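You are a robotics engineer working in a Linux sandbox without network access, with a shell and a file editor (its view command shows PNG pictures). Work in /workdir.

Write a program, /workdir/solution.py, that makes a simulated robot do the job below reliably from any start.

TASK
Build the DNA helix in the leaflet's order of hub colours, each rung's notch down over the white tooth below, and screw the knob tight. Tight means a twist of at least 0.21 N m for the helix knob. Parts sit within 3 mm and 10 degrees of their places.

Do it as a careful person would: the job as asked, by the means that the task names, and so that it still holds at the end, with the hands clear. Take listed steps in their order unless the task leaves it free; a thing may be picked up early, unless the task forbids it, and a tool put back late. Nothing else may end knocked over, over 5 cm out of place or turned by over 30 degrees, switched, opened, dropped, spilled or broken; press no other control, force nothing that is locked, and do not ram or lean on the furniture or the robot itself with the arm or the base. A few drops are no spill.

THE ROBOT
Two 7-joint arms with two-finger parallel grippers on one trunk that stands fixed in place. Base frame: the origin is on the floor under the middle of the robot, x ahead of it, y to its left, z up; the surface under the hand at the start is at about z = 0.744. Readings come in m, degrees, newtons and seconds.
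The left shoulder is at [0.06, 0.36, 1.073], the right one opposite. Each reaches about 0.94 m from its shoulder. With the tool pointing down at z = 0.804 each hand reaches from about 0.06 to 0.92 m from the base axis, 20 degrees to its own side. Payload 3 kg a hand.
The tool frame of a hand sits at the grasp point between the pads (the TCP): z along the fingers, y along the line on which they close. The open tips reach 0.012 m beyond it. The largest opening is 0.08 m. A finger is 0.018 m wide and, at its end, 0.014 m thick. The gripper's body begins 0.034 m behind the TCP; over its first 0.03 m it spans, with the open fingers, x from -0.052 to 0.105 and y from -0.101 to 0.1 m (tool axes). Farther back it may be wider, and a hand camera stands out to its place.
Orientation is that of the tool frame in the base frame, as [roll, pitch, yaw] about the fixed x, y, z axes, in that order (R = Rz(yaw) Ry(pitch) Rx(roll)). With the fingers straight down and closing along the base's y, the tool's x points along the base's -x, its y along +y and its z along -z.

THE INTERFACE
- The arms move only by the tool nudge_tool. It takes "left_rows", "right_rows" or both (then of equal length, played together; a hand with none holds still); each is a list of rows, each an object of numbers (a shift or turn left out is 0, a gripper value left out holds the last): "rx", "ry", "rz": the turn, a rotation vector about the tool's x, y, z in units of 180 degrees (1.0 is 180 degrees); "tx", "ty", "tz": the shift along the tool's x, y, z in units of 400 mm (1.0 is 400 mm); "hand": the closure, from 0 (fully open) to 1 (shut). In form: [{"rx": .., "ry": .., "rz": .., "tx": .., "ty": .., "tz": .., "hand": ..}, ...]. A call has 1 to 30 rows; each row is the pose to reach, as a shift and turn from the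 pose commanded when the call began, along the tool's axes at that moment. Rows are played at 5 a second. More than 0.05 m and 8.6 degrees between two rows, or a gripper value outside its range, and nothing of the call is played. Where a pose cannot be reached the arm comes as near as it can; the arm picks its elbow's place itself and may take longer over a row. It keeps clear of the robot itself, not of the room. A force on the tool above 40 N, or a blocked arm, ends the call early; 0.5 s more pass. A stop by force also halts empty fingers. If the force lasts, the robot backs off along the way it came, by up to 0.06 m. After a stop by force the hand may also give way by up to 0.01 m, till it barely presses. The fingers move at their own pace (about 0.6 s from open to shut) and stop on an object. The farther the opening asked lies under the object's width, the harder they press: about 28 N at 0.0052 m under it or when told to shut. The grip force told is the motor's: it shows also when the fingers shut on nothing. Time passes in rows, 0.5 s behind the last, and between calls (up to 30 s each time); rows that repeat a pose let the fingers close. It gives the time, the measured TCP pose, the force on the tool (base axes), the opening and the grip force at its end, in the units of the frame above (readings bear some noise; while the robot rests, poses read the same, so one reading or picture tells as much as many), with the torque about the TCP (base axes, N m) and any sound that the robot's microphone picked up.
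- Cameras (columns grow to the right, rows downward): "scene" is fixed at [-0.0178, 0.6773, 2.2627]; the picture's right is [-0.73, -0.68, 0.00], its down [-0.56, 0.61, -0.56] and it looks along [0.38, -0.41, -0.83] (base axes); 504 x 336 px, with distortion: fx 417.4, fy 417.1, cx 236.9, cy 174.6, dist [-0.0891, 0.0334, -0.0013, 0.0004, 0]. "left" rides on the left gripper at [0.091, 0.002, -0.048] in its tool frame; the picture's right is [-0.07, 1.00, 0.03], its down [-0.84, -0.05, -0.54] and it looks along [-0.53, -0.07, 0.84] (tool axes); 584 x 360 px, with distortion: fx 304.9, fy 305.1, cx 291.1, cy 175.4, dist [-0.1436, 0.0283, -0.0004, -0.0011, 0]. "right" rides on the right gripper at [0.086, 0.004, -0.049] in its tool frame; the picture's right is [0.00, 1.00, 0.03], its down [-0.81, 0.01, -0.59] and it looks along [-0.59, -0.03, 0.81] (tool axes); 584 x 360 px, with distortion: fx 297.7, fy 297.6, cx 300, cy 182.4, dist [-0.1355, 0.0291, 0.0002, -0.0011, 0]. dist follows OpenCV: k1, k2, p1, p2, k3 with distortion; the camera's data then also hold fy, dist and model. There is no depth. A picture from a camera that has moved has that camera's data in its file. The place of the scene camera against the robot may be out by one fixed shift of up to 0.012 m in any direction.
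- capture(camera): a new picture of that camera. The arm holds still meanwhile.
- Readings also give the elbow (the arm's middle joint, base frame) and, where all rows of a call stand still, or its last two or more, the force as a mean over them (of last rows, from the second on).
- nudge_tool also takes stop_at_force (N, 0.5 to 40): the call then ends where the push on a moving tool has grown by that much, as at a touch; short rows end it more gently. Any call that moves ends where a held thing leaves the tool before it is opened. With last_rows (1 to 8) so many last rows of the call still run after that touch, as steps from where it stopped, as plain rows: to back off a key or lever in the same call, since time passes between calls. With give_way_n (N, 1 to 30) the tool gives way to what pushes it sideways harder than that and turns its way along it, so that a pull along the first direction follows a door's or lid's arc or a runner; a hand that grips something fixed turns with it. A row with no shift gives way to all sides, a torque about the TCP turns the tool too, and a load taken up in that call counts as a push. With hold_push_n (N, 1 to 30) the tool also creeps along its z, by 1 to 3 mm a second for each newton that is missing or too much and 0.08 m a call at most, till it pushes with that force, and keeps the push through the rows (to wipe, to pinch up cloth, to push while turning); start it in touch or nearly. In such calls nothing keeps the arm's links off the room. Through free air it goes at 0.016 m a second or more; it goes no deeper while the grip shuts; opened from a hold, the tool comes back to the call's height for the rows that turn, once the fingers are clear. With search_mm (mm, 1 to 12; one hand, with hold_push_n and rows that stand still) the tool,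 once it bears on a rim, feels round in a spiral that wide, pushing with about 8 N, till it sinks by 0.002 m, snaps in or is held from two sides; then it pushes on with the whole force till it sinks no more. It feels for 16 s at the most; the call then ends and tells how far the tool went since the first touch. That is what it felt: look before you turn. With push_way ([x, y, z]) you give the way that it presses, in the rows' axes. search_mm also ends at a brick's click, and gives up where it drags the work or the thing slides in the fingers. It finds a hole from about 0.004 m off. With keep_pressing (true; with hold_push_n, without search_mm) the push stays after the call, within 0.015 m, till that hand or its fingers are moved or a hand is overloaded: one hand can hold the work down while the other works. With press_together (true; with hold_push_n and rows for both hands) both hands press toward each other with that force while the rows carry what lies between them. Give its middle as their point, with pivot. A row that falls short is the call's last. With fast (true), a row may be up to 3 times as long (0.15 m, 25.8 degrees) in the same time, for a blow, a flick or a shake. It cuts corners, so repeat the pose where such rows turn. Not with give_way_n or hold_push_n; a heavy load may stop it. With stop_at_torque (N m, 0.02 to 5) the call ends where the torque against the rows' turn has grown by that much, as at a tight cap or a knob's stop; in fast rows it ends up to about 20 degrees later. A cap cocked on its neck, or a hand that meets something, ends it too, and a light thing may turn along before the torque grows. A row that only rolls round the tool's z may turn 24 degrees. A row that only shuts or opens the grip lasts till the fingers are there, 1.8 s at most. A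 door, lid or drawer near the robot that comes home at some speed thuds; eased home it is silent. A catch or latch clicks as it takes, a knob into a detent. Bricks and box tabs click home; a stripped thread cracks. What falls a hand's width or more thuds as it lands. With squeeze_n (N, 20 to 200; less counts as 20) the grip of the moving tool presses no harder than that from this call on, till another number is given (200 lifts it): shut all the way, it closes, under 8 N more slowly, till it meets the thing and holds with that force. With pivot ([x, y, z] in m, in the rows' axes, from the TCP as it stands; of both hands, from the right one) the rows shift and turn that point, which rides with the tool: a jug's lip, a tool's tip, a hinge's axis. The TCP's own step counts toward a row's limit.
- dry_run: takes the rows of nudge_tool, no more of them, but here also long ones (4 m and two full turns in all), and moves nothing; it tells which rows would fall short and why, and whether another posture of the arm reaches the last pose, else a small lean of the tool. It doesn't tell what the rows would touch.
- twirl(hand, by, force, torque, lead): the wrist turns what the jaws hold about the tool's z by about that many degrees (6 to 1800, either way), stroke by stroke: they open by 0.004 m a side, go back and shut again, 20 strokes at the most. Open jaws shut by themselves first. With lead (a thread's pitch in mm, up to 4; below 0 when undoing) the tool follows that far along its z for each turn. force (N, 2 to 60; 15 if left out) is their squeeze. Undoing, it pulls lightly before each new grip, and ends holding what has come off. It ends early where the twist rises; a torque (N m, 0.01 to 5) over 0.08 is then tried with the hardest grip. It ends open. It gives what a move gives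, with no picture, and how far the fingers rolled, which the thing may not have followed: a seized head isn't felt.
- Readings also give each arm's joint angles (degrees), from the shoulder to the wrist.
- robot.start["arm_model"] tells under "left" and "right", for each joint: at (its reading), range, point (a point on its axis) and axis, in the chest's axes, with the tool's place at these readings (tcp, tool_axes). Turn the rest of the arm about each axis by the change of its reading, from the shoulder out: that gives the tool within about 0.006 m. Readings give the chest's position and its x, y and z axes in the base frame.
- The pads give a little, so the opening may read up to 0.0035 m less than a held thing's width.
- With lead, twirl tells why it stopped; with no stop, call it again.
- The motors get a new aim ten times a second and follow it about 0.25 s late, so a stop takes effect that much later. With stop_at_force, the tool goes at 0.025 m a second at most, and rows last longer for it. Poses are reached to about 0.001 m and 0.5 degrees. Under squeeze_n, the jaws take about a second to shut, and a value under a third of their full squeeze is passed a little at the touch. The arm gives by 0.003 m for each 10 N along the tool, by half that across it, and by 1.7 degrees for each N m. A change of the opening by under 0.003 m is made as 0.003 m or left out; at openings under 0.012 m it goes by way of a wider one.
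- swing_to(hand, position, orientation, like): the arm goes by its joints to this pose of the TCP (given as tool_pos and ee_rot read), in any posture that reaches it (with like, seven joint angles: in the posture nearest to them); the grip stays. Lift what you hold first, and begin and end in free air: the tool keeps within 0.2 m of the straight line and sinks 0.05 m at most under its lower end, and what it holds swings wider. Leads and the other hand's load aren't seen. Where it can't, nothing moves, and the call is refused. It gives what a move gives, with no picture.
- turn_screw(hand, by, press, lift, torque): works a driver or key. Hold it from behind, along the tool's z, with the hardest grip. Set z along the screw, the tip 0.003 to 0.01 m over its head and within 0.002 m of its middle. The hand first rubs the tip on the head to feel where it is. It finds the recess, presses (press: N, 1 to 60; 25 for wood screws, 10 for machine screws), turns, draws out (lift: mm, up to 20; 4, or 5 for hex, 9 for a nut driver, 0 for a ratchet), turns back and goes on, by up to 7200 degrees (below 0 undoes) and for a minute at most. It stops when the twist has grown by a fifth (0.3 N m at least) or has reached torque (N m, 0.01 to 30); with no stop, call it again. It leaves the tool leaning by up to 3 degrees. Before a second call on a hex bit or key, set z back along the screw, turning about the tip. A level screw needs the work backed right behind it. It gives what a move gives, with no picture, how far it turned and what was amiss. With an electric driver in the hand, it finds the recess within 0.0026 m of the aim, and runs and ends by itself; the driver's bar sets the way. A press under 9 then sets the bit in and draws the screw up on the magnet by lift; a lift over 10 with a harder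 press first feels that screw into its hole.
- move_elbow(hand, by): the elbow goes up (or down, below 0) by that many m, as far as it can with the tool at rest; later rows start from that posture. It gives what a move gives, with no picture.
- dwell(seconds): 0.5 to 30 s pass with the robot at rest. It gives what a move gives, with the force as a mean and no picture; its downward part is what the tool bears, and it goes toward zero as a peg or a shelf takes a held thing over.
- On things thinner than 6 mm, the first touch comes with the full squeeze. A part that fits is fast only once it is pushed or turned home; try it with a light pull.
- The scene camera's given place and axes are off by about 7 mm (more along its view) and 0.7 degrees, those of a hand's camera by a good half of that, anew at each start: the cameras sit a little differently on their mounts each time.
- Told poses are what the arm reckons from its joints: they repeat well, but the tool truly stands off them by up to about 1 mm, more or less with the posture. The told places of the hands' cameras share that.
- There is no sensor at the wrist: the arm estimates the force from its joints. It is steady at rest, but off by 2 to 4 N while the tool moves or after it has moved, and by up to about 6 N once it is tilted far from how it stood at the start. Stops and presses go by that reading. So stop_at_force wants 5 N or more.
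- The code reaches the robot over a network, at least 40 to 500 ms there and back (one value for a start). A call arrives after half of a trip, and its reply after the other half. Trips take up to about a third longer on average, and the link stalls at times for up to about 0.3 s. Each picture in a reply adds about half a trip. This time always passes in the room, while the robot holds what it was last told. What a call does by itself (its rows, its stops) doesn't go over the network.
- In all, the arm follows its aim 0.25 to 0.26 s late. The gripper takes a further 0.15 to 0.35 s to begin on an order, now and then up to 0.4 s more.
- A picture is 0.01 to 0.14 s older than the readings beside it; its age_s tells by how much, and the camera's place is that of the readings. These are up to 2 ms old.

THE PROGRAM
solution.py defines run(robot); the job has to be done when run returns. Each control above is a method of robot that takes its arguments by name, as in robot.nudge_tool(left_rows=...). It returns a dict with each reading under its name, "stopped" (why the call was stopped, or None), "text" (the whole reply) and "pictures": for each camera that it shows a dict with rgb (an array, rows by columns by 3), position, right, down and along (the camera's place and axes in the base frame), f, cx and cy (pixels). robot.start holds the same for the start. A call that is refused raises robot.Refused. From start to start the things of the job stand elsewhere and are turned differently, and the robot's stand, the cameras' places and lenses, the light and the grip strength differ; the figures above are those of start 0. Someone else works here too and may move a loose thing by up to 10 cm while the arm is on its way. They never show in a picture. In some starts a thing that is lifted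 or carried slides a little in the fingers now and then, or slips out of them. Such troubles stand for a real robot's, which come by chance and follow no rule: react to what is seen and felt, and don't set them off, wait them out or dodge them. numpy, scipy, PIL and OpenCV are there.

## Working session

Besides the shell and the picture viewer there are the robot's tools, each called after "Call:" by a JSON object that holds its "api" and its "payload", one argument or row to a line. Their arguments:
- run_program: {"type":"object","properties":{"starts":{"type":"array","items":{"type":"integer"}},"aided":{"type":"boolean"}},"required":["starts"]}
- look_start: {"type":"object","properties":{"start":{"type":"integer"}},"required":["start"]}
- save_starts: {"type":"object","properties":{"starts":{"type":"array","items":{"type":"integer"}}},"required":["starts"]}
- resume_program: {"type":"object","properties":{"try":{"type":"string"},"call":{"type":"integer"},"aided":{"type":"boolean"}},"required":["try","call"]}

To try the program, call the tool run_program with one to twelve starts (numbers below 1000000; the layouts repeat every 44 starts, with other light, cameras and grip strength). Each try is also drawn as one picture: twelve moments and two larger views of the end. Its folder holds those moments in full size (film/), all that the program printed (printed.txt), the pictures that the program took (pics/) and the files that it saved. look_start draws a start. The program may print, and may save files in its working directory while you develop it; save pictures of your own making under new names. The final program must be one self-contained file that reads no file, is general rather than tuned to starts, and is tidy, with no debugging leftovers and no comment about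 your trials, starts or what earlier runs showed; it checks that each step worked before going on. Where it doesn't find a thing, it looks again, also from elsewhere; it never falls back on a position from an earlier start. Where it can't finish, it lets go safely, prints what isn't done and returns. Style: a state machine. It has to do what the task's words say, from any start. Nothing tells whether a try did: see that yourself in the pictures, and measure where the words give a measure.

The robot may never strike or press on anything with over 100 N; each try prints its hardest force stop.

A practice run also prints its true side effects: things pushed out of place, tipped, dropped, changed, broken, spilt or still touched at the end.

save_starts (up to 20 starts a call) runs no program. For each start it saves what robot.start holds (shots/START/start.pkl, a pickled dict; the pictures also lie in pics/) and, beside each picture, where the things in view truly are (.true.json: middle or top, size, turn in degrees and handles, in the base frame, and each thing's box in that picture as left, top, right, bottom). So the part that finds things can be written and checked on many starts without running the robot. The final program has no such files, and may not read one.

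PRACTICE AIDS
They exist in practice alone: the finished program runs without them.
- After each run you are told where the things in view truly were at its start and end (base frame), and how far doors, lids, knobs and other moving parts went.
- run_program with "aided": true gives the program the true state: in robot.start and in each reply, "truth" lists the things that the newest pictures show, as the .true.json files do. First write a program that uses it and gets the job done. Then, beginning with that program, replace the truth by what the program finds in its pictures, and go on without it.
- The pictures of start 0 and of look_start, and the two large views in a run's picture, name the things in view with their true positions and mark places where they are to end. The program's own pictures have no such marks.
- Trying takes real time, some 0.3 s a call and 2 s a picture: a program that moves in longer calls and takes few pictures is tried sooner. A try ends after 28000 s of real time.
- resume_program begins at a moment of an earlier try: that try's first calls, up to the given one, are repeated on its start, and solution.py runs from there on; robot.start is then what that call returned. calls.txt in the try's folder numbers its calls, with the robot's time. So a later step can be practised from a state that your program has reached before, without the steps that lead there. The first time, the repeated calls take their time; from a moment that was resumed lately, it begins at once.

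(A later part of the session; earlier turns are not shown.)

```bash
cd /workdir; sed -n 560,795p src/p4_job.py
```

```text
            if shot:
                views.append(arm.develop(shot))
                self.check_stand(views[-1])
        if not views:
            raise Trouble("no camera gets a view of the stand")
        return views

    def close_views(self, place, turns, tilts):
        """Yields the nearer hand's views of the place from these sides."""
        arm = self.nearest_first(place)[0]
        for turn in turns:
            shot = self.look(arm, place, (0.2, 0.24, 0.28, 0.33), turn * arm.sign, tilts)
            if shot:
                yield arm.develop(shot, self.room.screens())

    def look_down(self, place):
        """A steep, close view, which brings the rungs and trays there up to date."""
        room = self.room
        view = next(self.close_views(place, (0.0, 60.0, -60.0), (-8.0, 5.0, 18.0)), None)
        if view is None:
            raise Trouble(f"no camera gets a view of {place.round(3)}")
        for tray in room.trays:
            fit = fit_outline([view], TRAY_PARTS, tray.frame, flat_spread(0.003, 1.0))
            if fit.seen > 60 and fit.support > 0.35:
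                tray.p, tray.yaw = fit.frame.p, upright(fit.frame).yaw
        seen = find_rungs(view, place, 0.13, 0.13, room.ground)
        room.rungs = seen + [old for old in room.rungs if not any(map(old.is_like, seen))]
        if len(room.rungs) + len(room.stack) > RUNG_COUNT:
            raise Trouble("a rung has been moved")
        return view

    def look_round(self, place):
        return list(self.close_views(place, (-65.0, 0.0, 65.0), (22.0, 12.0, 0.0)))

    def look_at_rung(self, sought):
        """The rung as a close look finds it. One view will do if it plainly lies flat, face up."""
        room, view = self.room, self.look_down(sought.p)
        listed = min((rung for rung in room.rungs if rung.colour == sought.colour),
                     key=lambda rung: gap(rung.p, sought.p))
        plain = listed is not sought and not sought.roll and gap(listed.p, sought.p) < 0.01
        if plain and not self.wary and lettering([view], listed) > 0:
            return listed
        support, rung = rung_as_it_lies([view, *self.look_round(sought.p)], listed)
        if support < 0.4:
            self.looked_in_vain.append(sought.p)
            raise Trouble(f"the {sought.name} is not where it was")
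        flat = Thing(room.ground(rung.p), rung.yaw, rung.colour)
        low = rung.middle[2] < flat.middle[2] + 0.002
        if low and abs(rung.roll) < 15.0 and abs(rung.lean) < 3.0:
            rung = flat
        room.remove(listed)
        room.add(rung)
        return rung

    def look_at_knob(self, sought):
        """The knob as a close look finds it."""
        room, views = self.room, self.look_round(sought.p)
        self.look_down(sought.p)
        for place in views and find_knobs(views, sought.p, 0.04, 0.04, 0.0):
            support, knob = knob_as_it_lies(views, room.ground(place))
            if support > 0.5 and room.is_free(knob.p, 0.02):
                room.knob = knob
                return knob
        self.looked_in_vain.append(sought.p)
        raise Trouble("the knob is not where it was")

    # ---- fetching
    def place_of(self, level):
        """The part of this level as it is to sit on the stand."""
        colour = self.order[level] if level < RUNG_COUNT else ""
        return Thing(self.room.seat(level), self.room.stand.yaw + TWIST * level, colour)

    def hover(self, arm, grip, goal):
        """The pose that has the goal's part just over the rod's tip."""
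        rise = self.room.table + ROD_TOP + HOVER - goal.p[2]
        return arm.unwound(grip.on(goal)).shifted(UP * rise)

    def can_lead(self, arm, grip, goal, margin):
        """Whether the hand can go with this grip all the way along the rod."""
        obstacles = self.room.obstacles(without=self.room.stand)
        seated = arm.unwound(grip.on(goal))
        return all(arm.reaches(pose, margin, LEAST_BEND)
                   and obstacles.clearance(arm, pose, grip.opening) > margin
                   for pose in (seated, *seated.towards(self.hover(arm, grip, goal), 0.02, 90.0)))

    def placing_cost(self, arm, grip, goal):
        if not self.can_lead(arm, grip, goal, 0.003):
            return np.inf
        seated = arm.unwound(grip.on(goal))
        watching, _ = next(self.watch_posts(arm, grip, goal), (np.inf, None))
        return (abs(arm.twist(seated)) / 200 + 5 * max(0.06 - arm.spare_reach(seated), 0.0)
                + max(EASY_BEND - arm.bend(seated), 0.0) / 10 + watching)

    def placings(self, goal):
        """The (arm, grip) pairs that can bring the goal's part down the rod, the best first."""
        grips = THREADING_GRIPS if goal.colour else [SCREWING_GRIP]
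        options = [(min(self.placing_cost(arm, grip, way) for way in goal.turnings()), arm, grip)
                   for arm, grip in product(self.arms, grips)]
        options.sort(key=lambda option: option[0])
        return [(arm, grip) for cost, arm, grip in options if cost < min(options[0][0] + 0.5, 10)]

    def watch_posts(self, placer, grip, goal):
        """Yields (cost, pose) for the other hand to see the held part and the rod from the side."""
        watcher, hub = self.other(placer), self.room.stand.p + UP * (ROD_TOP + HOVER + 0.008)
        hover, seated = self.hover(placer, grip, goal), placer.unwound(grip.on(goal))
        hand = hand_cloud(grip.width)
        spots = hover.frame(hand[:, :3])

        def cost(stance):
            distance, yaw, tilt = stance
            return abs(abs(yaw - hover.yaw) - 90) / 60 + 5 * (distance - 0.28) + abs(tilt - 32) / 60

        yaws = hover.yaw + np.outer((-1, 1), np.arange(45, 151, 15)).ravel()
        stances = product((0.28, 0.32, 0.37, 0.43, 0.5), yaws, (32.0, 42.0, 52.0, 22.0))
        for stance in sorted(stances, key=cost):
            pose = watcher.facing(hub - UP * 0.03, *stance)
            eye = pose.frame(watcher.mount.p)
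            sight = np.linspace(eye, hub + unit(eye - hub) * HUB_RADIUS, 40)
            if (watcher.reaches(pose, 0.01)
                    and min(watcher.apart(pose, placer, held) for held in (hover, seated)) > 0.05
                    and np.min(np.linalg.norm(sight[:, None] - spots, axis=2) - hand[:, 3]) > 0.004
                    and next(self.vantages(watcher, hub - UP * 0.03, [stance]), None)):
                yield cost(stance), pose

    def plan_fetch(self, thing, placings, room):
        """How to take the thing: straight to the rod if a placing hand can grip it as it lies,
        else to a place on the table where one can. None if it is out of reach."""
        obstacles, emptied = room.obstacles(), room.obstacles(without=thing)
        level = thing.tipped(0.0).around(thing.middle) if thing.colour else thing.tipped(0.0)

        def ways(arm, grip, margin=MARGINS[0]):
            free = [way for way in (level if thing.fallen else thing).turnings()
                    if self.can_grip(arm, grip, way, obstacles, margin)]
            return sorted(free, key=lambda way: abs(arm.twist(arm.unwound(grip.on(way)))))

        for arm, grip in [] if thing.lean or thing.roll else placings:
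            for way in ways(arm, grip):
                return Plan(-1.0, arm, grip, way, None)
        targets = list(islice(self.layings(*placings[0], level, emptied), 70))
        for margin, grip, arm in product(MARGINS, carrying_grips(bool(thing.colour)),
                                         self.nearest_first(thing.p)):
            for way, target in product(ways(arm, grip, margin)[:1], targets):
                for turned_target in target.turnings():
                    if self.can_lay(arm, grip, turned_target, emptied):
                        return Plan(grip.cost + 10 * MARGINS.index(margin), arm, grip, way,
                                    turned_target)
        return None

    def plan_righting(self, thing):
        """How to take a fallen thing and set it down as near to upright as the hand can turn it."""
        emptied = self.room.obstacles(without=thing)
        holds = [(arm, grip, way) for tilt, arm, way
                 in product(RIGHTING_TILTS, self.nearest_first(thing.p), thing.turnings())
                 for grip in righting_grips(way, tilt) if self.can_grip(arm, grip, way, emptied)]
        for angle, (arm, grip, way) in product(np.arange(0.0, abs(thing.fallen) + 10, 10.0), holds):
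            tipped = way.tipped(np.copysign(angle, way.fallen))
            if min(RIGHTING_TILTS) <= grip.on(tipped).tilt <= max(RIGHTING_TILTS):
                for target in self.layings(arm, grip, tipped, emptied, spots=6):
                    return Plan(0.0, arm, grip, way, target)
        return None

    def can_wait(self, thing, placings):
        """Low for a thing that is easy to take now, or that the growing stack will shut in."""
        later = replace(self.room, stack=[thing] * RUNG_COUNT)
        plans = [self.plan_fetch(thing, placings, room) for room in (self.room, later)]
        cost_now, cost_later = (plan.cost if plan else 40.0 for plan in plans)
        return cost_now - 0.5 * cost_later

    def fetch(self):
        room, goal = self.room, self.place_of(len(self.room.stack))
        placings = self.placings(goal)
        if not placings or self.spare_over(room.stand.p) < 0.0:
            return State.DRAW_NEAR
        things = [thing for thing in (*room.rungs, room.knob)
                  if thing and thing.colour == goal.colour]
        if not things:
            raise Trouble(f"no {goal.name} is to be seen")
        if self.lost_at is None:
            thing = min(things, key=lambda thing: self.can_wait(thing, placings))
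        else:
            thing, self.lost_at = min(things, key=lambda thing: gap(thing.p, self.lost_at)), None
        thing = self.look_at_rung(thing) if thing.colour else self.look_at_knob(thing)
        plan = thing.fallen and self.plan_righting(thing) or self.plan_fetch(thing, placings, room)
        if plan is None:
            self.slide_clear(thing)
            raise Trouble(f"the {goal.name} could not be gripped where it lay")
        self.park(self.other(plan.arm))
        if not self.pick_up(plan.arm, plan.grip, plan.thing):
            raise Trouble(f"the {goal.name} did not come into the hand")
        if plan.target:
            self.put_down(plan.arm, plan.target)
            return State.FETCH
        self.placer = plan.arm
        self.goal = min(goal.turnings(),
                        key=lambda way: self.placing_cost(plan.arm, plan.grip, way))
        return State.ALIGN

    def spare_over(self, foot):
        """How much reach the nearer arm has to spare over the knob, if the stand is there."""
        arm = self.nearest_first(foot)[0]
        top = foot + SCREWING_GRIP.local.p + UP * (ROD_TOP + ABOVE)
        return arm.spare_reach(Pose(top, bearing(top - arm.shoulder)))

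    def draw_near(self):
        """Takes a stand that is out of reach by its rod, and sets it a little nearer."""
        room, arm = self.room, self.nearest_first(self.room.stand.p)[0]
        outward, others = bearing(room.stand.p - arm.shoulder), Obstacles(room.loose_solids(), 0.0)
        feet = [room.stand.p - heading(outward + turn) * way
                for way in (0.04, 0.025, 0.012) for turn in range(-75, 76, 15)]
        foot = max((foot for foot in feet if others.distance(foot[None])[0] > BASE_RADIUS + 0.004),
                   key=self.spare_over, default=None)
        poses = [pinch(room.stand.p, outward, tilt, max(ROD_TOP - 0.025, room.stack_top() + 0.004))
                 for tilt in (20.0, 30.0, 40.0)]
        pose = next((pose for pose in poses if arm.reaches(pose.shifted(UP * ABOVE), 0.01)), None)
        if foot is None or pose is None:
            raise Trouble("the stand is out of reach")
        self.park(self.other(arm))
        arm.spread(0.03)
        self.travel(arm, pose.shifted(UP * ABOVE), within=0.001)
        if arm.feel_to(pose) and abs(arm.spread(0.0) - 2 * ROD_RADIUS) < 0.0035:
            lifted = pose.shifted(UP * 0.014)
            arm.move(lifted, step=0.003, within=0.008)
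            arm.feel_to(lifted.shifted(foot - room.stand.p))
            arm.feel_to(arm.aim.at_height(pose.p[2] - 0.004), step=0.001, force=30.0)
            room.stand.p, self.stand_measured = foot, False
        self.let_go(arm, 0.03)
        self.patience -= 8
        return State.SURVEY

    # ---- bringing a part down the rod
    def sight_rod(self, view):
        """The level direction across this view, and how far the rod shows off its place."""
        room = self.room
        across, offset = rod_offset(view, room.stand.p, self.goal.p[2] - room.table + 0.006)
        self.check_stand(view, rod_shows=offset is not None)
        return across, offset or 0.0
```

```bash
cd /workdir; cat src/p3_motion.py
```

```text
# ---------------------------------------------------------------------------- the room
class Trouble(Exception):
    """A step did not work."""


class Stuck(Trouble):
    """An arm touches nothing, but its joints do not get it to its aim."""


def cloud(xs, ys, zs, pad):
    return [(*point, pad) for point in product(xs, ys, zs)]


@lru_cache
def hand_cloud(opening):
    """Points of the hand in the tool's frame, each with the room that it wants around it.
    Only the first TIP_POINTS may come near the floor."""
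    def fingers(xs, depths, zs, pad):
        return cloud(xs, np.outer((-1, 1), opening / 2 + np.array(depths)).ravel(), zs, pad)

    return np.array(
        fingers(np.linspace(-0.009, 0.009, 5), np.linspace(0, 0.014, 4), (0.012, 0.006, 0), 0.001)
        + fingers((-0.009, 0, 0.009), (0, 0.009, 0.018), (-0.008, -0.016), 0.002)
        + fingers((-0.01, 0.01), (0, 0.013, 0.026), (-0.028,), 0.004)
        + cloud((-0.022, 0, 0.022), np.linspace(-0.09, 0.09, 11), (-0.044, -0.07, -0.1), 0.012)
        + cloud((-0.046,), (-0.01, 0, 0.01), (-0.05, -0.075), 0.008)
        + cloud((0.079,), (-0.016, -0.005, 0.005, 0.016), (-0.034,), 0.004)
        + cloud((0.092,), (-0.016, -0.005, 0.005, 0.016), (-0.047,), 0.004)
        + cloud((0.105,), (-0.016, -0.005, 0.005, 0.016), (-0.06,), 0.004)
        + [(0.075, 0, -0.07, 0.018), (0.05, 0, -0.09, 0.018),
           (0, 0, -0.14, 0.06), (0, 0, -0.21, 0.075)])


TIP_POINTS = 120
RUNG_CLOUD = np.array(cloud(np.linspace(-0.05, 0.05, 7), (-0.011, 0.011), (0.008,), 0.008))
KNOB_CLOUD = np.array([(0.0, 0.0, 0.012, 0.016)])
Solid = namedtuple("Solid", "frame half rounding")


def cloud_of(thing):
    return RUNG_CLOUD if thing.colour else KNOB_CLOUD


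def post(foot, radius, height):
    return Solid(placed(foot), (radius, radius, height), radius)


def rung_solids(rung):
    frame, top = rung.frame, HUB_HEIGHT + TOOTH_HEIGHT
    shapes = [(0.0, (HUB_RADIUS, HUB_RADIUS, top / 2), HUB_RADIUS),
              (0.0, (CAP_ORBIT, 0.006, 0.006), 0.0),
              *((side * CAP_ORBIT, (0.005, CAP_HALF, HUB_HEIGHT / 2), 0.003) for side in (-1, 1))]
    return [Solid(frame @ placed((x, 0.0, half[2])), half, rounding)
            for x, half, rounding in shapes]


def tray_solids(tray):
    long, wide = TRAY_HALF
    walls = [((side * (long - TRAY_WALL / 2), 0.0, 0.0), (TRAY_WALL / 2, wide, TRAY_RIM))
             for side in (-1, 1)]
    walls += [((0.0, side * (wide - TRAY_WALL / 2), 0.0), (long, TRAY_WALL / 2, TRAY_RIM))
              for side in (-1, 1)]
    return [Solid(tray.frame @ placed(middle), half, 0.0) for middle, half in walls]


class Obstacles:
    """Boxes with rounded upright edges, over a floor."""

    def __init__(self, solids, floor):
        self.floor = floor
        self.axes = np.array([solid.frame.R for solid in solids])
        self.middles = np.array([solid.frame.p for solid in solids])
        self.halves = np.array([solid.half for solid in solids])
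        self.roundings = np.array([solid.rounding for solid in solids])

    def distance(self, points):
        """From each point to the nearest box, up to 0.12; below zero inside a round one."""
        middle = points.mean(axis=0)
        spans = np.linalg.norm(self.halves, axis=1) + np.linalg.norm(points - middle, axis=1).max()
        near = np.linalg.norm(self.middles - middle, axis=1) < spans + 0.12
        rounding = self.roundings[near, None]
        local = (points - self.middles[near, None]) @ self.axes[near]
        out = np.abs(local) - self.halves[near, None]
        x, y, z = out[..., 0] + rounding, out[..., 1] + rounding, out[..., 2]
        level = np.hypot(np.maximum(x, 0), np.maximum(y, 0)) - rounding
        inside = np.minimum(np.maximum(level, z), 0)
        return (np.hypot(np.maximum(level, 0), np.maximum(z, 0)) + inside).min(axis=0, initial=0.12)

    def around(self, thing):
        """The distances from the points of a lying thing to the nearest box."""
        return self.distance(thing.frame(cloud_of(thing)[:, :3]))

    def clearance(self, arm, pose, opening, load=None):
        """The room that the arm and its load (a cloud in the tool's frame) have to spare."""
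        hand, forearm = hand_cloud(round(opening, 3)), arm.forearm(pose)
        spots = hand if load is None else np.vstack([hand, load])
        points = pose.frame(spots[:, :3])
        return min(np.min(self.distance(points) - spots[:, 3]),
                   np.min(self.distance(forearm[:, :3]) - forearm[:, 3]),
                   np.min((points[:, 2] - self.floor - spots[:, 3])[TIP_POINTS:len(hand)]))


@dataclass
class Room:
    """What is known of the table and the things on it. The stack holds the rungs that are set;
    rod_taken says that one more part is, or may be, on the rod."""
    table: float = 0.744
    stand: Thing = None
    sheet: Frame = None
    knob: Thing = None
    trays: list = field(default_factory=list)
    rungs: list = field(default_factory=list)
    stack: list = field(default_factory=list)
    rod_taken: bool = False

    def patch(self):
        """The middle and the half sizes of the part of the table that the arms can reach."""
        return np.array([0.65, -0.08, self.table]), 0.33, 0.66

    def ground(self, p):
        """The point of the table or of a tray's floor under p."""
        inside = any(np.all(np.abs(tray.frame.inverse()(p)[:2]) < TRAY_HALF) for tray in self.trays)
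        return np.array([p[0], p[1], self.table + TRAY_FLOOR * inside])

    def seat(self, level):
        """The point on the rod's axis where the rung of this level rests."""
        return self.stand.p + UP * (COLLAR_TOP + HUB_HEIGHT * level)

    def stack_top(self):
        return COLLAR_TOP + HUB_HEIGHT * len(self.stack) + 0.025 * self.rod_taken

    def stack_parts(self):
        return [drum(RUNG_HALF, COLLAR_TOP, self.stack_top())] if self.stack else []

    def is_free(self, p, margin):
        """Whether p lies off the stand and this far from the middle lines of the known rungs."""
        spines = [rung.frame(np.linspace((-0.04, 0, 0), (0.04, 0, 0), 9)) for rung in self.rungs]
        return (gap(p, self.stand.p) > BASE_RADIUS
                and all(gap(p, point) > margin for spine in spines for point in spine))

    def overhang(self, thing):
        """How far the stack's rungs may reach over a lying thing."""
        spots = cloud_of(thing)
        gaps = [gap(point, self.stand.p) for point in thing.frame(spots[:, :3])] - spots[:, 3]
        return max(RUNG_HALF + 0.004 - gaps.min(), 0.0) if self.stack else 0.0

    def wall_between(self, pose, opening):
        """Whether a tray's wall stands between the fingers. It is too thin to show in their
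        opening, so they would carry the tray along with what they grip."""
        jaws = cloud((-0.009, 0.0, 0.009), np.linspace(-0.5, 0.5, 19) * opening, (0.012, 0.0), 0.0)
        points = pose.frame(np.array(jaws)[:, :3])
        return any(Obstacles(tray_solids(tray), self.table).distance(points).min() < 0.0015
                   for tray in self.trays)

    def near_kit(self, p):
        return gap(p, self.stand.p) < 0.36 or any(gap(p, tray.p) < 0.28 for tray in self.trays)

    def add(self, thing):
        if thing.colour:
            self.rungs.append(thing)
        else:
            self.knob = thing

    def remove(self, thing):
        if thing.colour:
            self.rungs.remove(min(self.rungs, key=lambda rung: gap(rung.p, thing.p)))
        else:
            self.knob = None

    def screens(self):
        """What stands up from the table and may hide, or be mistaken for, a loose thing."""
        parts = []
        if self.sheet:
            sheet = block((0.0,), np.linspace(-0.5, 0.5, 9) * SHEET_WIDTH,
                          np.linspace(-0.28, 0.01, 7))
            parts += moved([sheet], self.sheet @ placed(np.zeros(3), 0.0, SHEET_LEAN))
        return parts + moved(self.stack_parts(), self.stand.frame)

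    def obstacles(self, without=None):
        """All that the hands must keep off, but for one thing. Of the stand, the base and the
        bare rod always count."""
        if self.stand is None:
            everything = Solid(placed((0.8, 0.0, self.table)), (0.4, 1.0, 0.28), 0.0)
            return Obstacles([everything], self.table)
        # Until the leaflet is found, all the room behind the stand counts as taken.
        sheet = self.sheet or placed(self.stand.p + (0.2, 0.0, HEADER_HEIGHT))
        width = SHEET_WIDTH / 2 + 0.015 if self.sheet else 0.6
        slope = sheet @ placed(np.zeros(3), 0.0, SHEET_LEAN) @ placed((0.094, 0.0, -0.175))
        solids = [Solid(slope, (0.1, width, 0.2), 0.0),
                  Solid(sheet @ placed((0.33, 0.0, 0.0)), (0.3, 1.5, 1.5), 0.0),
                  post(self.stand.p, BASE_RADIUS + 0.002, 0.017)]
        if without is self.stand:
            solids.append(post(self.stand.p, ROD_RADIUS, ROD_TOP))
        else:
            solids += [post(self.stand.p, HUB_RADIUS, COLLAR_TOP + TOOTH_HEIGHT),
                       post(self.stand.p, 0.012, ROD_TOP + 0.003)]
        if without is not self.stand and (self.stack or self.rod_taken):
            solids.append(post(self.stand.p, RUNG_HALF + 0.003, self.stack_top()))
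        return Obstacles(solids + self.loose_solids(without), self.table + 0.002)

    def loose_solids(self, without=None):
        solids = [solid for tray in self.trays for solid in tray_solids(tray)]
        solids += [solid for rung in self.rungs if rung is not without
                   for solid in rung_solids(rung)]
        if self.knob not in (None, without):
            solids.append(post(self.knob.p, KNOB_RADIUS + 0.001, KNOB_HEIGHT))
        return solids


# ---------------------------------------------------------------------------- grips
@dataclass(frozen=True, eq=False)
class Grip:
    """A way to hold a thing: the TCP's pose in the thing's frame, how wide the fingers come
    down, what the opening reads once they hold, and how much it is disliked."""
    local: Pose
    opening: float
    width: float
    cost: float = 0.0

    def on(self, thing):
        """The hand's pose. Its fingers always close along a level line."""
        tilt = self.local.tilt + heading(self.local.yaw) @ (-thing.lean, thing.roll, 0.0)
        return Pose(thing.frame(self.local.p), thing.yaw + self.local.yaw, tilt)

    def load(self, thing):
        """The held thing's cloud in the tool's frame."""
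        spots = cloud_of(thing)
        return np.column_stack([self.local.frame.inverse()(spots[:, :3]), spots[:, 3]])


def pinch(spot, yaw, tilt, tips=0.0013):
    """The pose that has the fingers' lowest corners this high and their ends around the spot."""
    sine, cosine = np.sin(np.radians(tilt)), np.cos(np.radians(tilt))
    height = tips + 0.012 * cosine + 0.009 * abs(sine)
    return Pose(spot - heading(yaw) * 0.0095 * sine + UP * height, yaw, tilt)


# The rod passes the hand only if it holds a bar and leans well away from the hub.
THREADING_TILT = 27.0
THREADING_GRIPS = [Grip(pinch(-0.0312 * heading(yaw), yaw, THREADING_TILT), 0.026, 0.0114)
                   for yaw in (0.0, 180.0)]
SCREWING_GRIP = Grip(pinch(np.zeros(3), 0.0, 0.0, 0.0065), 0.05, 0.031)
TILTS = (0.0, 8.0, 14.0, 20.0, 27.0, -15.0, -27.0)
RIGHTING_TILTS = (-25.0, 20.0, -35.0, 10.0, -15.0, 0.0, 27.0, -45.0, -53.0, 36.0, -62.0)


@lru_cache
def carrying_grips(is_rung):
    """Grips that will do to bring a thing to a better place, the best liked first."""
    grips = []
    if not is_rung:
        for tilt, tips, opening in product((*TILTS, 35.0, -38.0), (0.0055, 0.0142), (0.05, 0.041)):
            cost = abs(tilt) / 30 + (opening < 0.05) / 2 + (tips > 0.01) * (1 + abs(tilt) / 10)
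            grips.append(Grip(pinch(np.zeros(3), 0.0, tilt, tips), opening, 0.031, cost))
        return sorted(grips, key=lambda grip: grip.cost)
    for side, yaw, tilt in product((-1, 1), (0.0, 180.0), TILTS):
        lean = abs(tilt) / 60
        for opening, aside, cost in ((0.028, 0, 0.0), (0.021, 0, 0.3), (0.018, 0, 0.7),
                                     (0.018, 0.001, 0.9), (0.018, -0.001, 0.9)):
            spot = np.array([side * 0.0312, aside, 0.0])
            grips.append(Grip(pinch(spot, yaw, tilt), opening, 0.0114, cost + lean))
        grips += [Grip(pinch(np.zeros(3), yaw + side * skew, tilt), 0.042, 0.031, 2.0 + lean)
                  for skew in (12.0, 28.0)]
        for end, (opening, cost) in product((1, -1), ((0.024, 1.0), (0.018, 1.4))):
            # A cap rises towards its anticlockwise end, which is the easier one to hold.
            spot = side * np.array([CAP_ORBIT - 0.0005, end * 0.018, 0.0])
            grips.append(Grip(pinch(spot, yaw + 90.0, tilt), opening, 0.008,
                              cost + lean + (end < 0) * (1.2 + 6 * lean)))
    return sorted(grips, key=lambda grip: grip.cost)


def righting_grips(thing, tilt):
    """Yields grips, with the hand at this tilt, that close along the axis about which the thing
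    has fallen over: on the two sides of the knob's head, or on an upper end of a rung's cap."""
    frame = thing.frame
    if not thing.colour:
        spot = thing.p + UP * (0.0165 if thing.lean == 180 else 0.021)
        yield Grip(Pose(frame.inverse()(spot), 0.0, tilt + thing.lean), 0.045, 0.031)
        return
    ends = sorted(product((-1, 1), repeat=2), key=lambda end: -np.prod(end) * frame.R[2, 2])
    for (side, end), way in product(ends, (-1, 1)):
        along = Pose(thing.p, thing.yaw + 90.0 * way, tilt).frame.R[:, 2]
        _, outward, across = along @ frame.R
        if outward * end < 0.1:
            tips = frame((side * (CAP_ORBIT - 0.001), end * (0.0075 + 0.009 * abs(across)),
                          HUB_HEIGHT / 2 + side * end * 0.003 + 0.006 * across))
            tips[2] = max(tips[2], thing.p[2] + 0.0013 + 0.009 * np.hypot(*along[:2]))
            local = Pose(frame.inverse()(tips - along * 0.012), 90.0 * way, tilt - thing.roll * way)
            yield Grip(local, 0.024, 0.008)


def touches(thing):
    """Ways to set the shut fingers on the thing's top, the most upright first."""
    spots = [(0.0, KNOB_HEIGHT)]
    if thing.colour:
        spots = [(0.0, HUB_HEIGHT), (0.0312, BAR_HIGH), (-0.0312, BAR_HIGH)]
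    tilts = (0.0, 15.0, 27.0, 35.0, -35.0, 42.0, -50.0)
    return [Grip(pinch(heading(yaw) * 0.00017 * tilt + (x, 0.0, 0.0), yaw, tilt, top), 0.0, 0.0)
            for (x, top), tilt, yaw in product(spots, tilts, np.arange(0.0, 360.0, 15.0))]


# ---------------------------------------------------------------------------- the arms
OPEN = 0.08
UPPER_ARM, LOWER_ARM = 0.327, 0.393
EASY_BEND, LEAST_BEND, MOST_TWIST = 8.0, -20.0, 138.0
HAND_BALLS = np.array([(0, -0.06, -0.07, 0.055), (0, 0, -0.07, 0.06), (0, 0.06, -0.07, 0.055),
                       (0, -0.035, -0.01, 0.035), (0, 0.035, -0.01, 0.035),
                       (0.085, 0, -0.055, 0.035), (0, 0, -0.14, 0.06), (0, 0, -0.22, 0.07)])
# How far from the wrist towards the elbow, how far towards the other arm, and the radius.
FOREARM_BALLS = np.array([(0.0, 0.0, 0.075), (0.0, 0.08, 0.075), (0.06, 0.085, 0.065),
                          (0.12, 0.07, 0.065), (0.18, 0.03, 0.075), (0.25, 0.0, 0.08),
                          (0.32, 0.0, 0.08), (0.39, 0.0, 0.08)])


class Arm:
    """One arm with its hand and camera. The readings are shared with the other arm."""

    def __init__(self, robot, readings, side):
        self.robot, self.readings, self.side = robot, readings, side
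        self.sign = 1 if side == "left" else -1
        self.shoulder = np.array([0.06, 0.36 * self.sign, readings["chest position"][2]])
        self.aim = Pose(np.zeros(3), 0.0)
        self.resume()
        self.opening = OPEN
        self.held = self.grip = None
        self.failed_poses = deque(maxlen=4)
        picture = robot.capture(camera=side)["pictures"][side]
        self.mount = self.tool().inverse() @ told_frame(picture)
        self.cast = np.ones(3)
        self.fix = placed(np.zeros(3))

    def reading(self, name):
        return np.array(self.readings[f"{self.side}_{name}"], float)

    def call(self, control, **arguments):
        """Runs a control, keeps its readings, and tells why it stopped, if it did."""
        try:
            reply = getattr(self.robot, control)(**arguments)
        except self.robot.Refused as refusal:
            raise Trouble(f"the {self.side} arm refused {control}: {refusal}") from refusal
        self.readings.update(reply)
        return reply["stopped"]

    def tool(self):
        return placed(self.reading("tool_pos"), *self.reading("ee_rot")[::-1])

    def resume(self):
        """Takes the measured pose as the commanded one."""
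        self.aim = Pose.of(self.tool(), self.aim.yaw)

    def miss(self, pose):
        return self.tool().offset(pose.frame)

    # ---- reach
    def wrist(self, pose):
        along = pose.frame.R[:, 2]
        flange = pose.p - 0.207 * along
        inward = self.shoulder - flange
        return flange + 0.088 * unit(inward - along * (inward @ along))

    def twist(self, pose):
        """How far the last joint is from the middle of its travel."""
        return pose.yaw - bearing(pose.p - self.shoulder) + 45.0 * self.sign

    def limb(self, pose):
        """The wrist's place and the direction from there to the elbow, with the elbow up."""
        wrist = self.wrist(pose)
        way = unit(wrist - self.shoulder)
        stretch = min(np.linalg.norm(wrist - self.shoulder), 0.719)
        along = (stretch ** 2 + UPPER_ARM ** 2 - LOWER_ARM ** 2) / (2 * stretch)
        rise = np.sqrt(max(UPPER_ARM ** 2 - along ** 2, 0.0))
        return wrist, unit(self.shoulder + way * along + unit(UP - way * way[2]) * rise - wrist)

    def bend(self, pose):
        """How far the wrist is bent inwards. Where it passes straight, it may flip over, and
        then winds up against its stops."""
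        wrist, back = self.limb(pose)
        plane = np.array([-UP, unit((wrist - self.shoulder) * (1, 1, 0))])
        return bearing(plane @ -back) - bearing(plane @ pose.frame.R[:, 2]) - 12.0

    def spare_reach(self, pose):
        """How far the arm is from its limits: stretched out, folded up, or the wrist bent back
        or twisted to its stop. A degree counts as 4 mm."""
        stretch = np.linalg.norm(self.wrist(pose) - self.shoulder)
        return min(0.717 - stretch, stretch - 0.25, 0.004 * (self.bend(pose) - LEAST_BEND),
                   0.004 * (MOST_TWIST - abs(self.twist(pose))))

    def reaches(self, pose, spare, bend=EASY_BEND):
        return self.bend(pose) >= bend and self.spare_reach(pose) >= spare

    def unwound(self, pose):
        """The same pose with its yaw counted so that the last joint can follow."""
        twist = self.twist(pose)
        return replace(pose, yaw=pose.yaw + wrap(twist) - twist)

    def forearm(self, pose):
        """Balls (x, y, z, radius) that cover the wrist and the forearm, with the elbow up."""
        wrist, back = self.limb(pose)
        inward = unit(np.cross(back, pose.frame.R[:, 2])) * self.sign
        return np.column_stack([wrist + FOREARM_BALLS[:, :2] @ (back, inward), FOREARM_BALLS[:, 2]])

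    def bulk(self, pose):
        hand = np.column_stack([pose.frame(HAND_BALLS[:, :3]), HAND_BALLS[:, 3]])
        return np.vstack([hand, self.forearm(pose)])

    def apart(self, pose, other, other_pose=None):
        """The gap between this arm at that pose and the other arm."""
        mine, theirs = self.bulk(pose)[:, None], other.bulk(other_pose or other.aim)
        spans = np.linalg.norm(mine[..., :3] - theirs[:, :3], axis=2)
        return np.min(spans - mine[..., 3] - theirs[:, 3])

    # ---- moving
    def play(self, poses, closure=None, **options):
        """Plays poses as rows, and tells why the robot stopped, if it did."""
        for first in range(0, len(poses), 30):
            rows = []
            for pose in poses[first:first + 30]:
                step = self.aim.frame.inverse() @ pose.frame
                turn = Rotation.from_matrix(step.R).as_rotvec() / np.pi
                rows.append(dict(zip(("tx", "ty", "tz", "rx", "ry", "rz"),
                                     map(float, (*step.p / 0.4, *turn)))))
                if closure is not None:
                    rows[-1]["hand"] = closure
            stopped = self.call("nudge_tool", **{f"{self.side}_rows": rows}, **options)
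            self.aim = poses[first + len(rows) - 1]
            if stopped:
                self.resume()
                return stopped
        return None

    def move(self, *goals, step=0.04, within=0.004):
        """Goes through free air by way of these poses, and makes sure that it arrives."""
        for _ in range(3):
            poses = [self.aim]
            for goal in goals:
                poses += poses[-1].towards(goal, step, 7.5)
            stopped = self.play(poses[1:] + poses[-1:])
            if stopped:
                raise Trouble(f"the {self.side} arm was stopped: {stopped}")
            if self.miss(goals[-1]) > within:
                self.play([self.aim] * 2)
            if self.miss(goals[-1]) <= within:
                return
            self.raise_elbow()
            self.resume()
            goals = goals[-1:]
        if self.miss(goals[-1]) > within + 0.002:
            raise Stuck(f"the {self.side} arm does not get to {goals[-1].p.round(3)}")

    def raise_elbow(self):
        """Left to itself, the elbow wanders aside move by move, till a joint meets its stop."""
        if abs(self.reading("joint angles")[2]) > 28.0:
            self.call("move_elbow", hand=self.side, by=0.3)

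    def wound_up(self):
        return np.abs(self.reading("joint angles")[[2, 4]]).max() > 60.0

    def swing(self, goal):
        """Goes to the goal by the joints, into a plain posture. This needs room all round."""
        turn = -self.sign * bearing(goal.p - self.shoulder)
        angles = Rotation.from_matrix(goal.frame.R).as_euler("xyz", degrees=True)
        self.call("swing_to", hand=self.side, position=goal.p.tolist(),
                  orientation=angles.tolist(), like=[turn, -30.0, 0.0, 150.0, 0.0, 60.0, turn])
        self.aim = goal
        self.resume()

    def feel_to(self, goal, step=0.003, force=8.0):
        """Creeps to the goal. False if something is in the way. The force reading wanders, so
        a stop counts only if the hand gets no farther when it tries again."""
        for _ in range(6):
            before = self.aim.p
            if not self.play(self.aim.towards(goal, step, 1.5) + [goal], stop_at_force=force):
                return True
            if np.linalg.norm(self.aim.p - before) < 0.002:
                break
            step = min(step, 0.001)
        return False

    def spread(self, opening):
        """Sets the fingers to this opening; 0 grips. Returns what the opening then reads."""
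        self.opening = opening
        self.play([self.aim], closure=1.0 - opening / OPEN)
        self.play([self.aim], closure=1.0 - opening / OPEN)
        return float(self.reading("opening"))

    def holds(self):
        return self.held is not None and abs(self.reading("opening") - self.grip.width) < 0.0035

    def held_frame(self):
        return self.tool() @ self.grip.local.frame.inverse()

    def load(self):
        return None if self.held is None else self.grip.load(self.held)

    # ---- seeing
    def facing(self, target, distance, yaw, tilt):
        """The pose from which the camera has the target a little short of its picture's middle."""
        axes = Pose(np.zeros(3), yaw, tilt).frame.R
        sight = axes @ self.mount.R @ unit(np.array([0.0, -0.05, 1.0]))
        return self.unwound(Pose(target - sight * distance - axes @ self.mount.p, yaw, tilt))

    def fingers(self, margin):
        return moved(finger_parts(float(self.reading("opening")), margin), self.tool())

    def snap(self):
        """A picture, with the fingers' places in it."""
        self.play([self.aim])
        picture = self.robot.capture(camera=self.side)["pictures"][self.side]
        return picture, self.fingers(0.006)

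    def develop(self, shot, screens=()):
        picture, fingers = shot
        return View(picture, told_frame(picture) @ self.fix, self.cast, [*fingers, *screens])

    def view(self, screens=()):
        return self.develop(self.snap(), screens)
```

```bash
cd /workdir; cp -r src tmp/src_v12; ls runs/050_start22 | head -80; cat runs/050_start22/printed.txt | head -50; awk '{n=substr($1,2)+0} n>=325 && n<=350' runs/050_start22/log.txt | cut -c1-260
```

```text
calls.txt
cap_0005_survey_left.pkl
cap_0008_survey_left.pkl
cap_0011_survey_right.pkl
cap_0014_survey_right.pkl
cap_0028_calibrate_left.pkl
cap_0031_calibrate_left.pkl
cap_0034_calibrate_left.pkl
cap_0037_calibrate_left.pkl
cap_0040_calibrate_left.pkl
cap_0043_calibrate_left.pkl
cap_0046_calibrate_left.pkl
cap_0051_calibrate_right.pkl
cap_0054_calibrate_right.pkl
cap_0057_calibrate_right.pkl
cap_0060_calibrate_right.pkl
cap_0063_calibrate_right.pkl
cap_0066_calibrate_right.pkl
cap_0069_calibrate_right.pkl
cap_0072_survey_left.pkl
cap_0075_survey_left.pkl
cap_0078_survey_right.pkl
cap_0081_survey_right.pkl
cap_0085_read_right.pkl
cap_0088_read_right.pkl
cap_0092_survey_left.pkl
cap_0095_survey_left.pkl
cap_0098_survey_right.pkl
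cap_0101_survey_right.pkl
cap_0105_measure_stand_left.pkl
cap_0108_measure_stand_left.pkl
cap_0112_measure_stand_left.pkl
cap_0116_measure_stand_right.pkl
cap_0119_measure_stand_right.pkl
cap_0122_measure_stand_right.pkl
cap_0125_fetch_left.pkl
cap_0134_fetch_left.pkl
cap_0147_align_right.pkl
cap_0149_align_left.pkl
cap_0153_thread_right.pkl
cap_0168_check_rung_left.pkl
cap_0171_check_rung_left.pkl
cap_0175_check_rung_left.pkl
cap_0179_check_rung_right.pkl
cap_0182_check_rung_right.pkl
cap_0186_check_rung_right.pkl
cap_0189_fetch_right.pkl
cap_0197_fetch_right.pkl
cap_0209_align_left.pkl
cap_0211_align_right.pkl
cap_0217_thread_left.pkl
cap_0233_check_rung_left.pkl
cap_0236_check_rung_left.pkl
cap_0240_check_rung_left.pkl
cap_0247_check_rung_right.pkl
cap_0251_check_rung_right.pkl
cap_0255_check_rung_right.pkl
cap_0258_fetch_right.pkl
cap_0265_fetch_right.pkl
cap_0276_align_left.pkl
cap_0278_align_right.pkl
cap_0282_thread_left.pkl
cap_0294_check_rung_right.pkl
cap_0297_fetch_right.pkl
cap_0306_fetch_right.pkl
cap_0322_fetch_right.pkl
cap_0329_fetch_left.pkl
cap_0341_align_right.pkl
film
film.png
log.txt
pics
printed.txt
solution.py
st_0002_survey.pkl
st_0014_calibrate.pkl
st_0069_survey.pkl
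st_0081_read.pkl
st_0088_survey.pkl
st_0101_measure_stand.pkl
[88] The leaflet's order: red, blue, green, yellow, yellow, red, green, blue, red, yellow
[341] ALIGN: the yellow rung has slid in the fingers
[343] RECOVER: no free way for the right hand
[345] RECOVER: no free way for the right hand
[347] RECOVER: no free way for the right hand
[349] RECOVER: no free way for the right hand
[351] RECOVER: no free way for the right hand
[353] RECOVER: no free way for the right hand
[355] RECOVER: no free way for the right hand
[357] RECOVER: no free way for the right hand
[359] RECOVER: no free way for the right hand
[361] RECOVER: no free way for the right hand
[363] RECOVER: no free way for the right hand
[365] RECOVER: no free way for the right hand
[367] RECOVER: no free way for the right hand
[369] RECOVER: no free way for the right hand
[371] RECOVER: no free way for the right hand
[373] RECOVER: no free way for the right hand
[375] RECOVER: no free way for the right hand
[377] RECOVER: no free way for the right hand
[379] RECOVER: no free way for the right hand
[381] RECOVER: no free way for the right hand
[383] RECOVER: no free way for the right hand
[385] RECOVER: no free way for the right hand
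[387] RECOVER: no free way for the right hand
[389] The hands are not clear: no free way for the right hand
[389] Not done: 7 rungs are still to be set, and the knob is not tight.
calls 389 clock 610.5
[325 527s]     nudge l 1 {} [0.3763, 0.4484, 1.0713] [-180.0, 0.4, 180.0] F [1.5, 0.2, 1.8] T [-0.11, 0.17, 0.06] op 0.0262 J [-13, -41, -2, 156, -1, 64, -14]  
[326 532s]     nudge l 19 {} [0.5562, -0.0475, 0.8064] [179.6, 26.6, 87.4] F [1.7, 0.2, 2.0] T [0.02, 0.05, -0.03] op 0.0262 J [20, 37, 19, 114, 36, 19, -91]  
[327 533s]     nudge l 2 {} [0.5563, -0.0472, 0.8065] [179.6, 26.7, 87.5] F [1.7, 0.2, 1.8] T [0.02, 0.05, -0.03] op 0.0262 J [20, 37, 19, 114, 36, 19, -91]  
[328 534s]     nudge l 1 {} [0.5563, -0.0472, 0.8065] [179.6, 26.7, 87.5] F [1.7, 0.0, 2.1] T [0.04, 0.06, -0.03] op 0.0262 J [20, 37, 19, 114, 36, 19, -91]  
[329 534s]   capture left 68
[329 534s] fit still_there d [-3.3 -0.6  0. ] [0.  0.  1.1] sup 0.61 179 | at [ 0.5548 -0.0789  0.7411] -91.5 true [0.554, -0.082, 0.75] yaw -92.0 tilt 0 z [0.741, 0.76]
[330 535s]     nudge l 3 {} [0.5562, -0.0469, 0.7827] [179.6, 26.7, 87.5] F [1.4, -0.3, 1.9] T [0.01, 0.04, 0.07] op 0.0262 J [21, 41, 19, 113, 38, 17, -94]  
[331 538s]     nudge l 10 {'stop_at_force': 8.0} [0.5564, -0.0473, 0.757] [179.6, 26.7, 87.5] F [-0.1, -1.2, 1.9] T [0.1, -0.05, 0.17] op 0.0262 J [20, 44, 19, 111, 38, 15, -95]  
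[332 539s]     nudge l 1 {} [0.5564, -0.0473, 0.7569] [179.6, 26.7, 87.5] F [0.0, -1.2, 2.0] T [0.11, -0.05, 0.16] op 0.0113 J [20, 44, 19, 111, 38, 15, -95]  
[333 540s]     nudge l 1 {} [0.5564, -0.0473, 0.7569] [179.6, 26.7, 87.5] F [0.0, -1.3, 2.0] T [0.11, -0.04, 0.16] op 0.0113 J [20, 44, 19, 111, 38, 15, -95]  
[334 542s]     nudge l 6 {} [0.5564, -0.0471, 0.8069] [179.6, 26.6, 87.5] F [2.1, -0.8, -0.9] T [0.05, 0.07, -0.06] op 0.0113 J [20, 37, 19, 114, 36, 19, -92]  
[334 542s] pick True left w 0.0114 tilt 27.0 op 0.026 cost 0.0 true [0.555, -0.082, 0.8] yaw -93.0 tilt 0 z [0.791, 0.81]
[334 542s] STATE align level 3
[335 548s]     nudge l 26 {} [0.6857, -0.1166, 0.9759] [-179.9, 27.3, -159.0] F [1.5, -1.5, 1.5] T [0.09, 0.39, 0.1] op 0.0112 J [71, 52, -44, 74, 12, 51, 59]  
[336 550s]     move_ l 0 {'hand': 'left', 'by': 0.3} [0.6856, -0.1169, 0.9763] [-180.0, 27.3, -159.0] F [-0.8, -2.1, 0.9] T [0.17, -0.03, 0.13] op 0.0112 J [54, 44, -18, 74, -15, 51, 71]  
[337 551s]     nudge l 4 {} [0.6855, -0.117, 0.9556] [-180.0, 27.3, -159.0] F [-0.2, -1.9, 1.7] T [0.07, 0.02, 0.13] op 0.0112 J [54, 46, -18, 75, -15, 49, 72]  
[338 555s]     nudge r 17 {} [0.7899, -0.2604, 1.0784] [179.6, 22.1, -69.3] F [-0.1, 0.0, -1.4] T [0.13, 0.11, -0.24] op 0.08 J [16, 48, -28, 49, 40, 97, -116]  
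[339 557s]     move_ r 0 {'hand': 'right', 'by': 0.3} [0.7902, -0.2598, 1.0791] [179.7, 22.1, -69.3] F [-1.2, 1.1, -1.2] T [-0.03, 0.01, -0.21] op 0.08 J [10, 46, -17, 50, 32, 94, -113]  
[340 557s]     nudge r 1 {} [0.7902, -0.2597, 1.0791] [179.7, 22.1, -69.3] F [-0.9, 0.9, -1.1] T [-0.01, 0.04, -0.19] op 0.08 J [10, 46, -17, 50, 32, 94, -113]  
[341 557s]   capture right 69
[341 557s] fit sight_held d [-2. -0. -5.] [-0.   3.8 -0. ] sup 0.87 127 | at [ 0.7169 -0.1048  0.9349] 21.0 true [0.718, -0.105, 0.945] yaw 21.0 tilt 5 z [0.93, 0.96]
[341 557s] PRINT ALIGN: the yellow rung has slid in the fingers
[341 557s] STATE recover level 3
[342 559s]     nudge l 4 {'stop_at_force': 8.0} [0.6858, -0.1172, 0.9665] [-180.0, 27.3, -159.0] F [1.0, -1.1, -0.3] T [0.22, 0.04, -0.02] op 0.0112 J [54, 45, -18, 74, -15, 50, 72]  
[343 560s]     nudge r 2 {'stop_at_force': 8.0} [0.7901, -0.26, 1.0791] [179.7, 22.1, -69.3] F [-1.0, 0.8, -1.1] T [0.01, 0.03, -0.2] op 0.08 J [10, 46, -17, 50, 32, 94, -113]  
[343 560s] PRINT RECOVER: no free way for the right hand
[343 560s] STATE recover level 3
[344 561s]     nudge l 2 {'stop_at_force': 8.0} [0.6858, -0.1172, 0.9664] [-180.0, 27.3, -159.0] F [0.8, -1.2, -0.4] T [0.23, 0.02, -0.02] op 0.0112 J [54, 45, -18, 74, -15, 50, 72]  
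[345 562s]     nudge r 2 {'stop_at_force': 8.0} [0.7901, -0.2599, 1.0791] [179.7, 22.1, -69.3] F [-1.2, 0.8, -1.1] T [0.01, -0.01, -0.2] op 0.08 J [10, 46, -17, 50, 32, 94, -113]  
[345 562s] PRINT RECOVER: no free way for the right hand
[345 562s] STATE recover level 3
[346 564s]     nudge l 2 {'stop_at_force': 8.0} [0.6858, -0.1172, 0.9664] [-180.0, 27.3, -159.0] F [0.7, -1.2, -0.4] T [0.23, 0.02, -0.03] op 0.0112 J [54, 45, -18, 74, -15, 50, 72]  
[347 565s]     nudge r 2 {'stop_at_force': 8.0} [0.7901, -0.2599, 1.0791] [179.7, 22.1, -69.3] F [-0.9, 0.9, -1.0] T [-0.01, 0.02, -0.18] op 0.08 J [10, 46, -17, 50, 32, 94, -113]  
[347 565s] PRINT RECOVER: no free way for the right hand
[347 565s] STATE recover level 3
[348 566s]     nudge l 2 {'stop_at_force': 8.0} [0.6858, -0.1172, 0.9663] [-180.0, 27.3, -159.0] F [0.7, -1.1, -0.3] T [0.23, 0.02, -0.03] op 0.0112 J [54, 45, -18, 74, -15, 50, 72]  
[349 567s]     nudge r 2 {'stop_at_force': 8.0} [0.7901, -0.26, 1.0791] [179.7, 22.1, -69.3] F [-1.2, 0.8, -1.1] T [0.01, 0.0, -0.19] op 0.08 J [10, 46, -17, 50, 32, 94, -113]  
[349 567s] PRINT RECOVER: no free way for the right hand
[349 567s] STATE recover level 3
[350 568s]     nudge l 2 {'stop_at_force': 8.0} [0.6858, -0.1172, 0.9664] [-180.0, 27.3, -159.0] F [0.7, -1.3, -0.3] T [0.24, 0.01, -0.02] op 0.0112 J [54, 45, -18, 74, -15, 50, 72]  
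```

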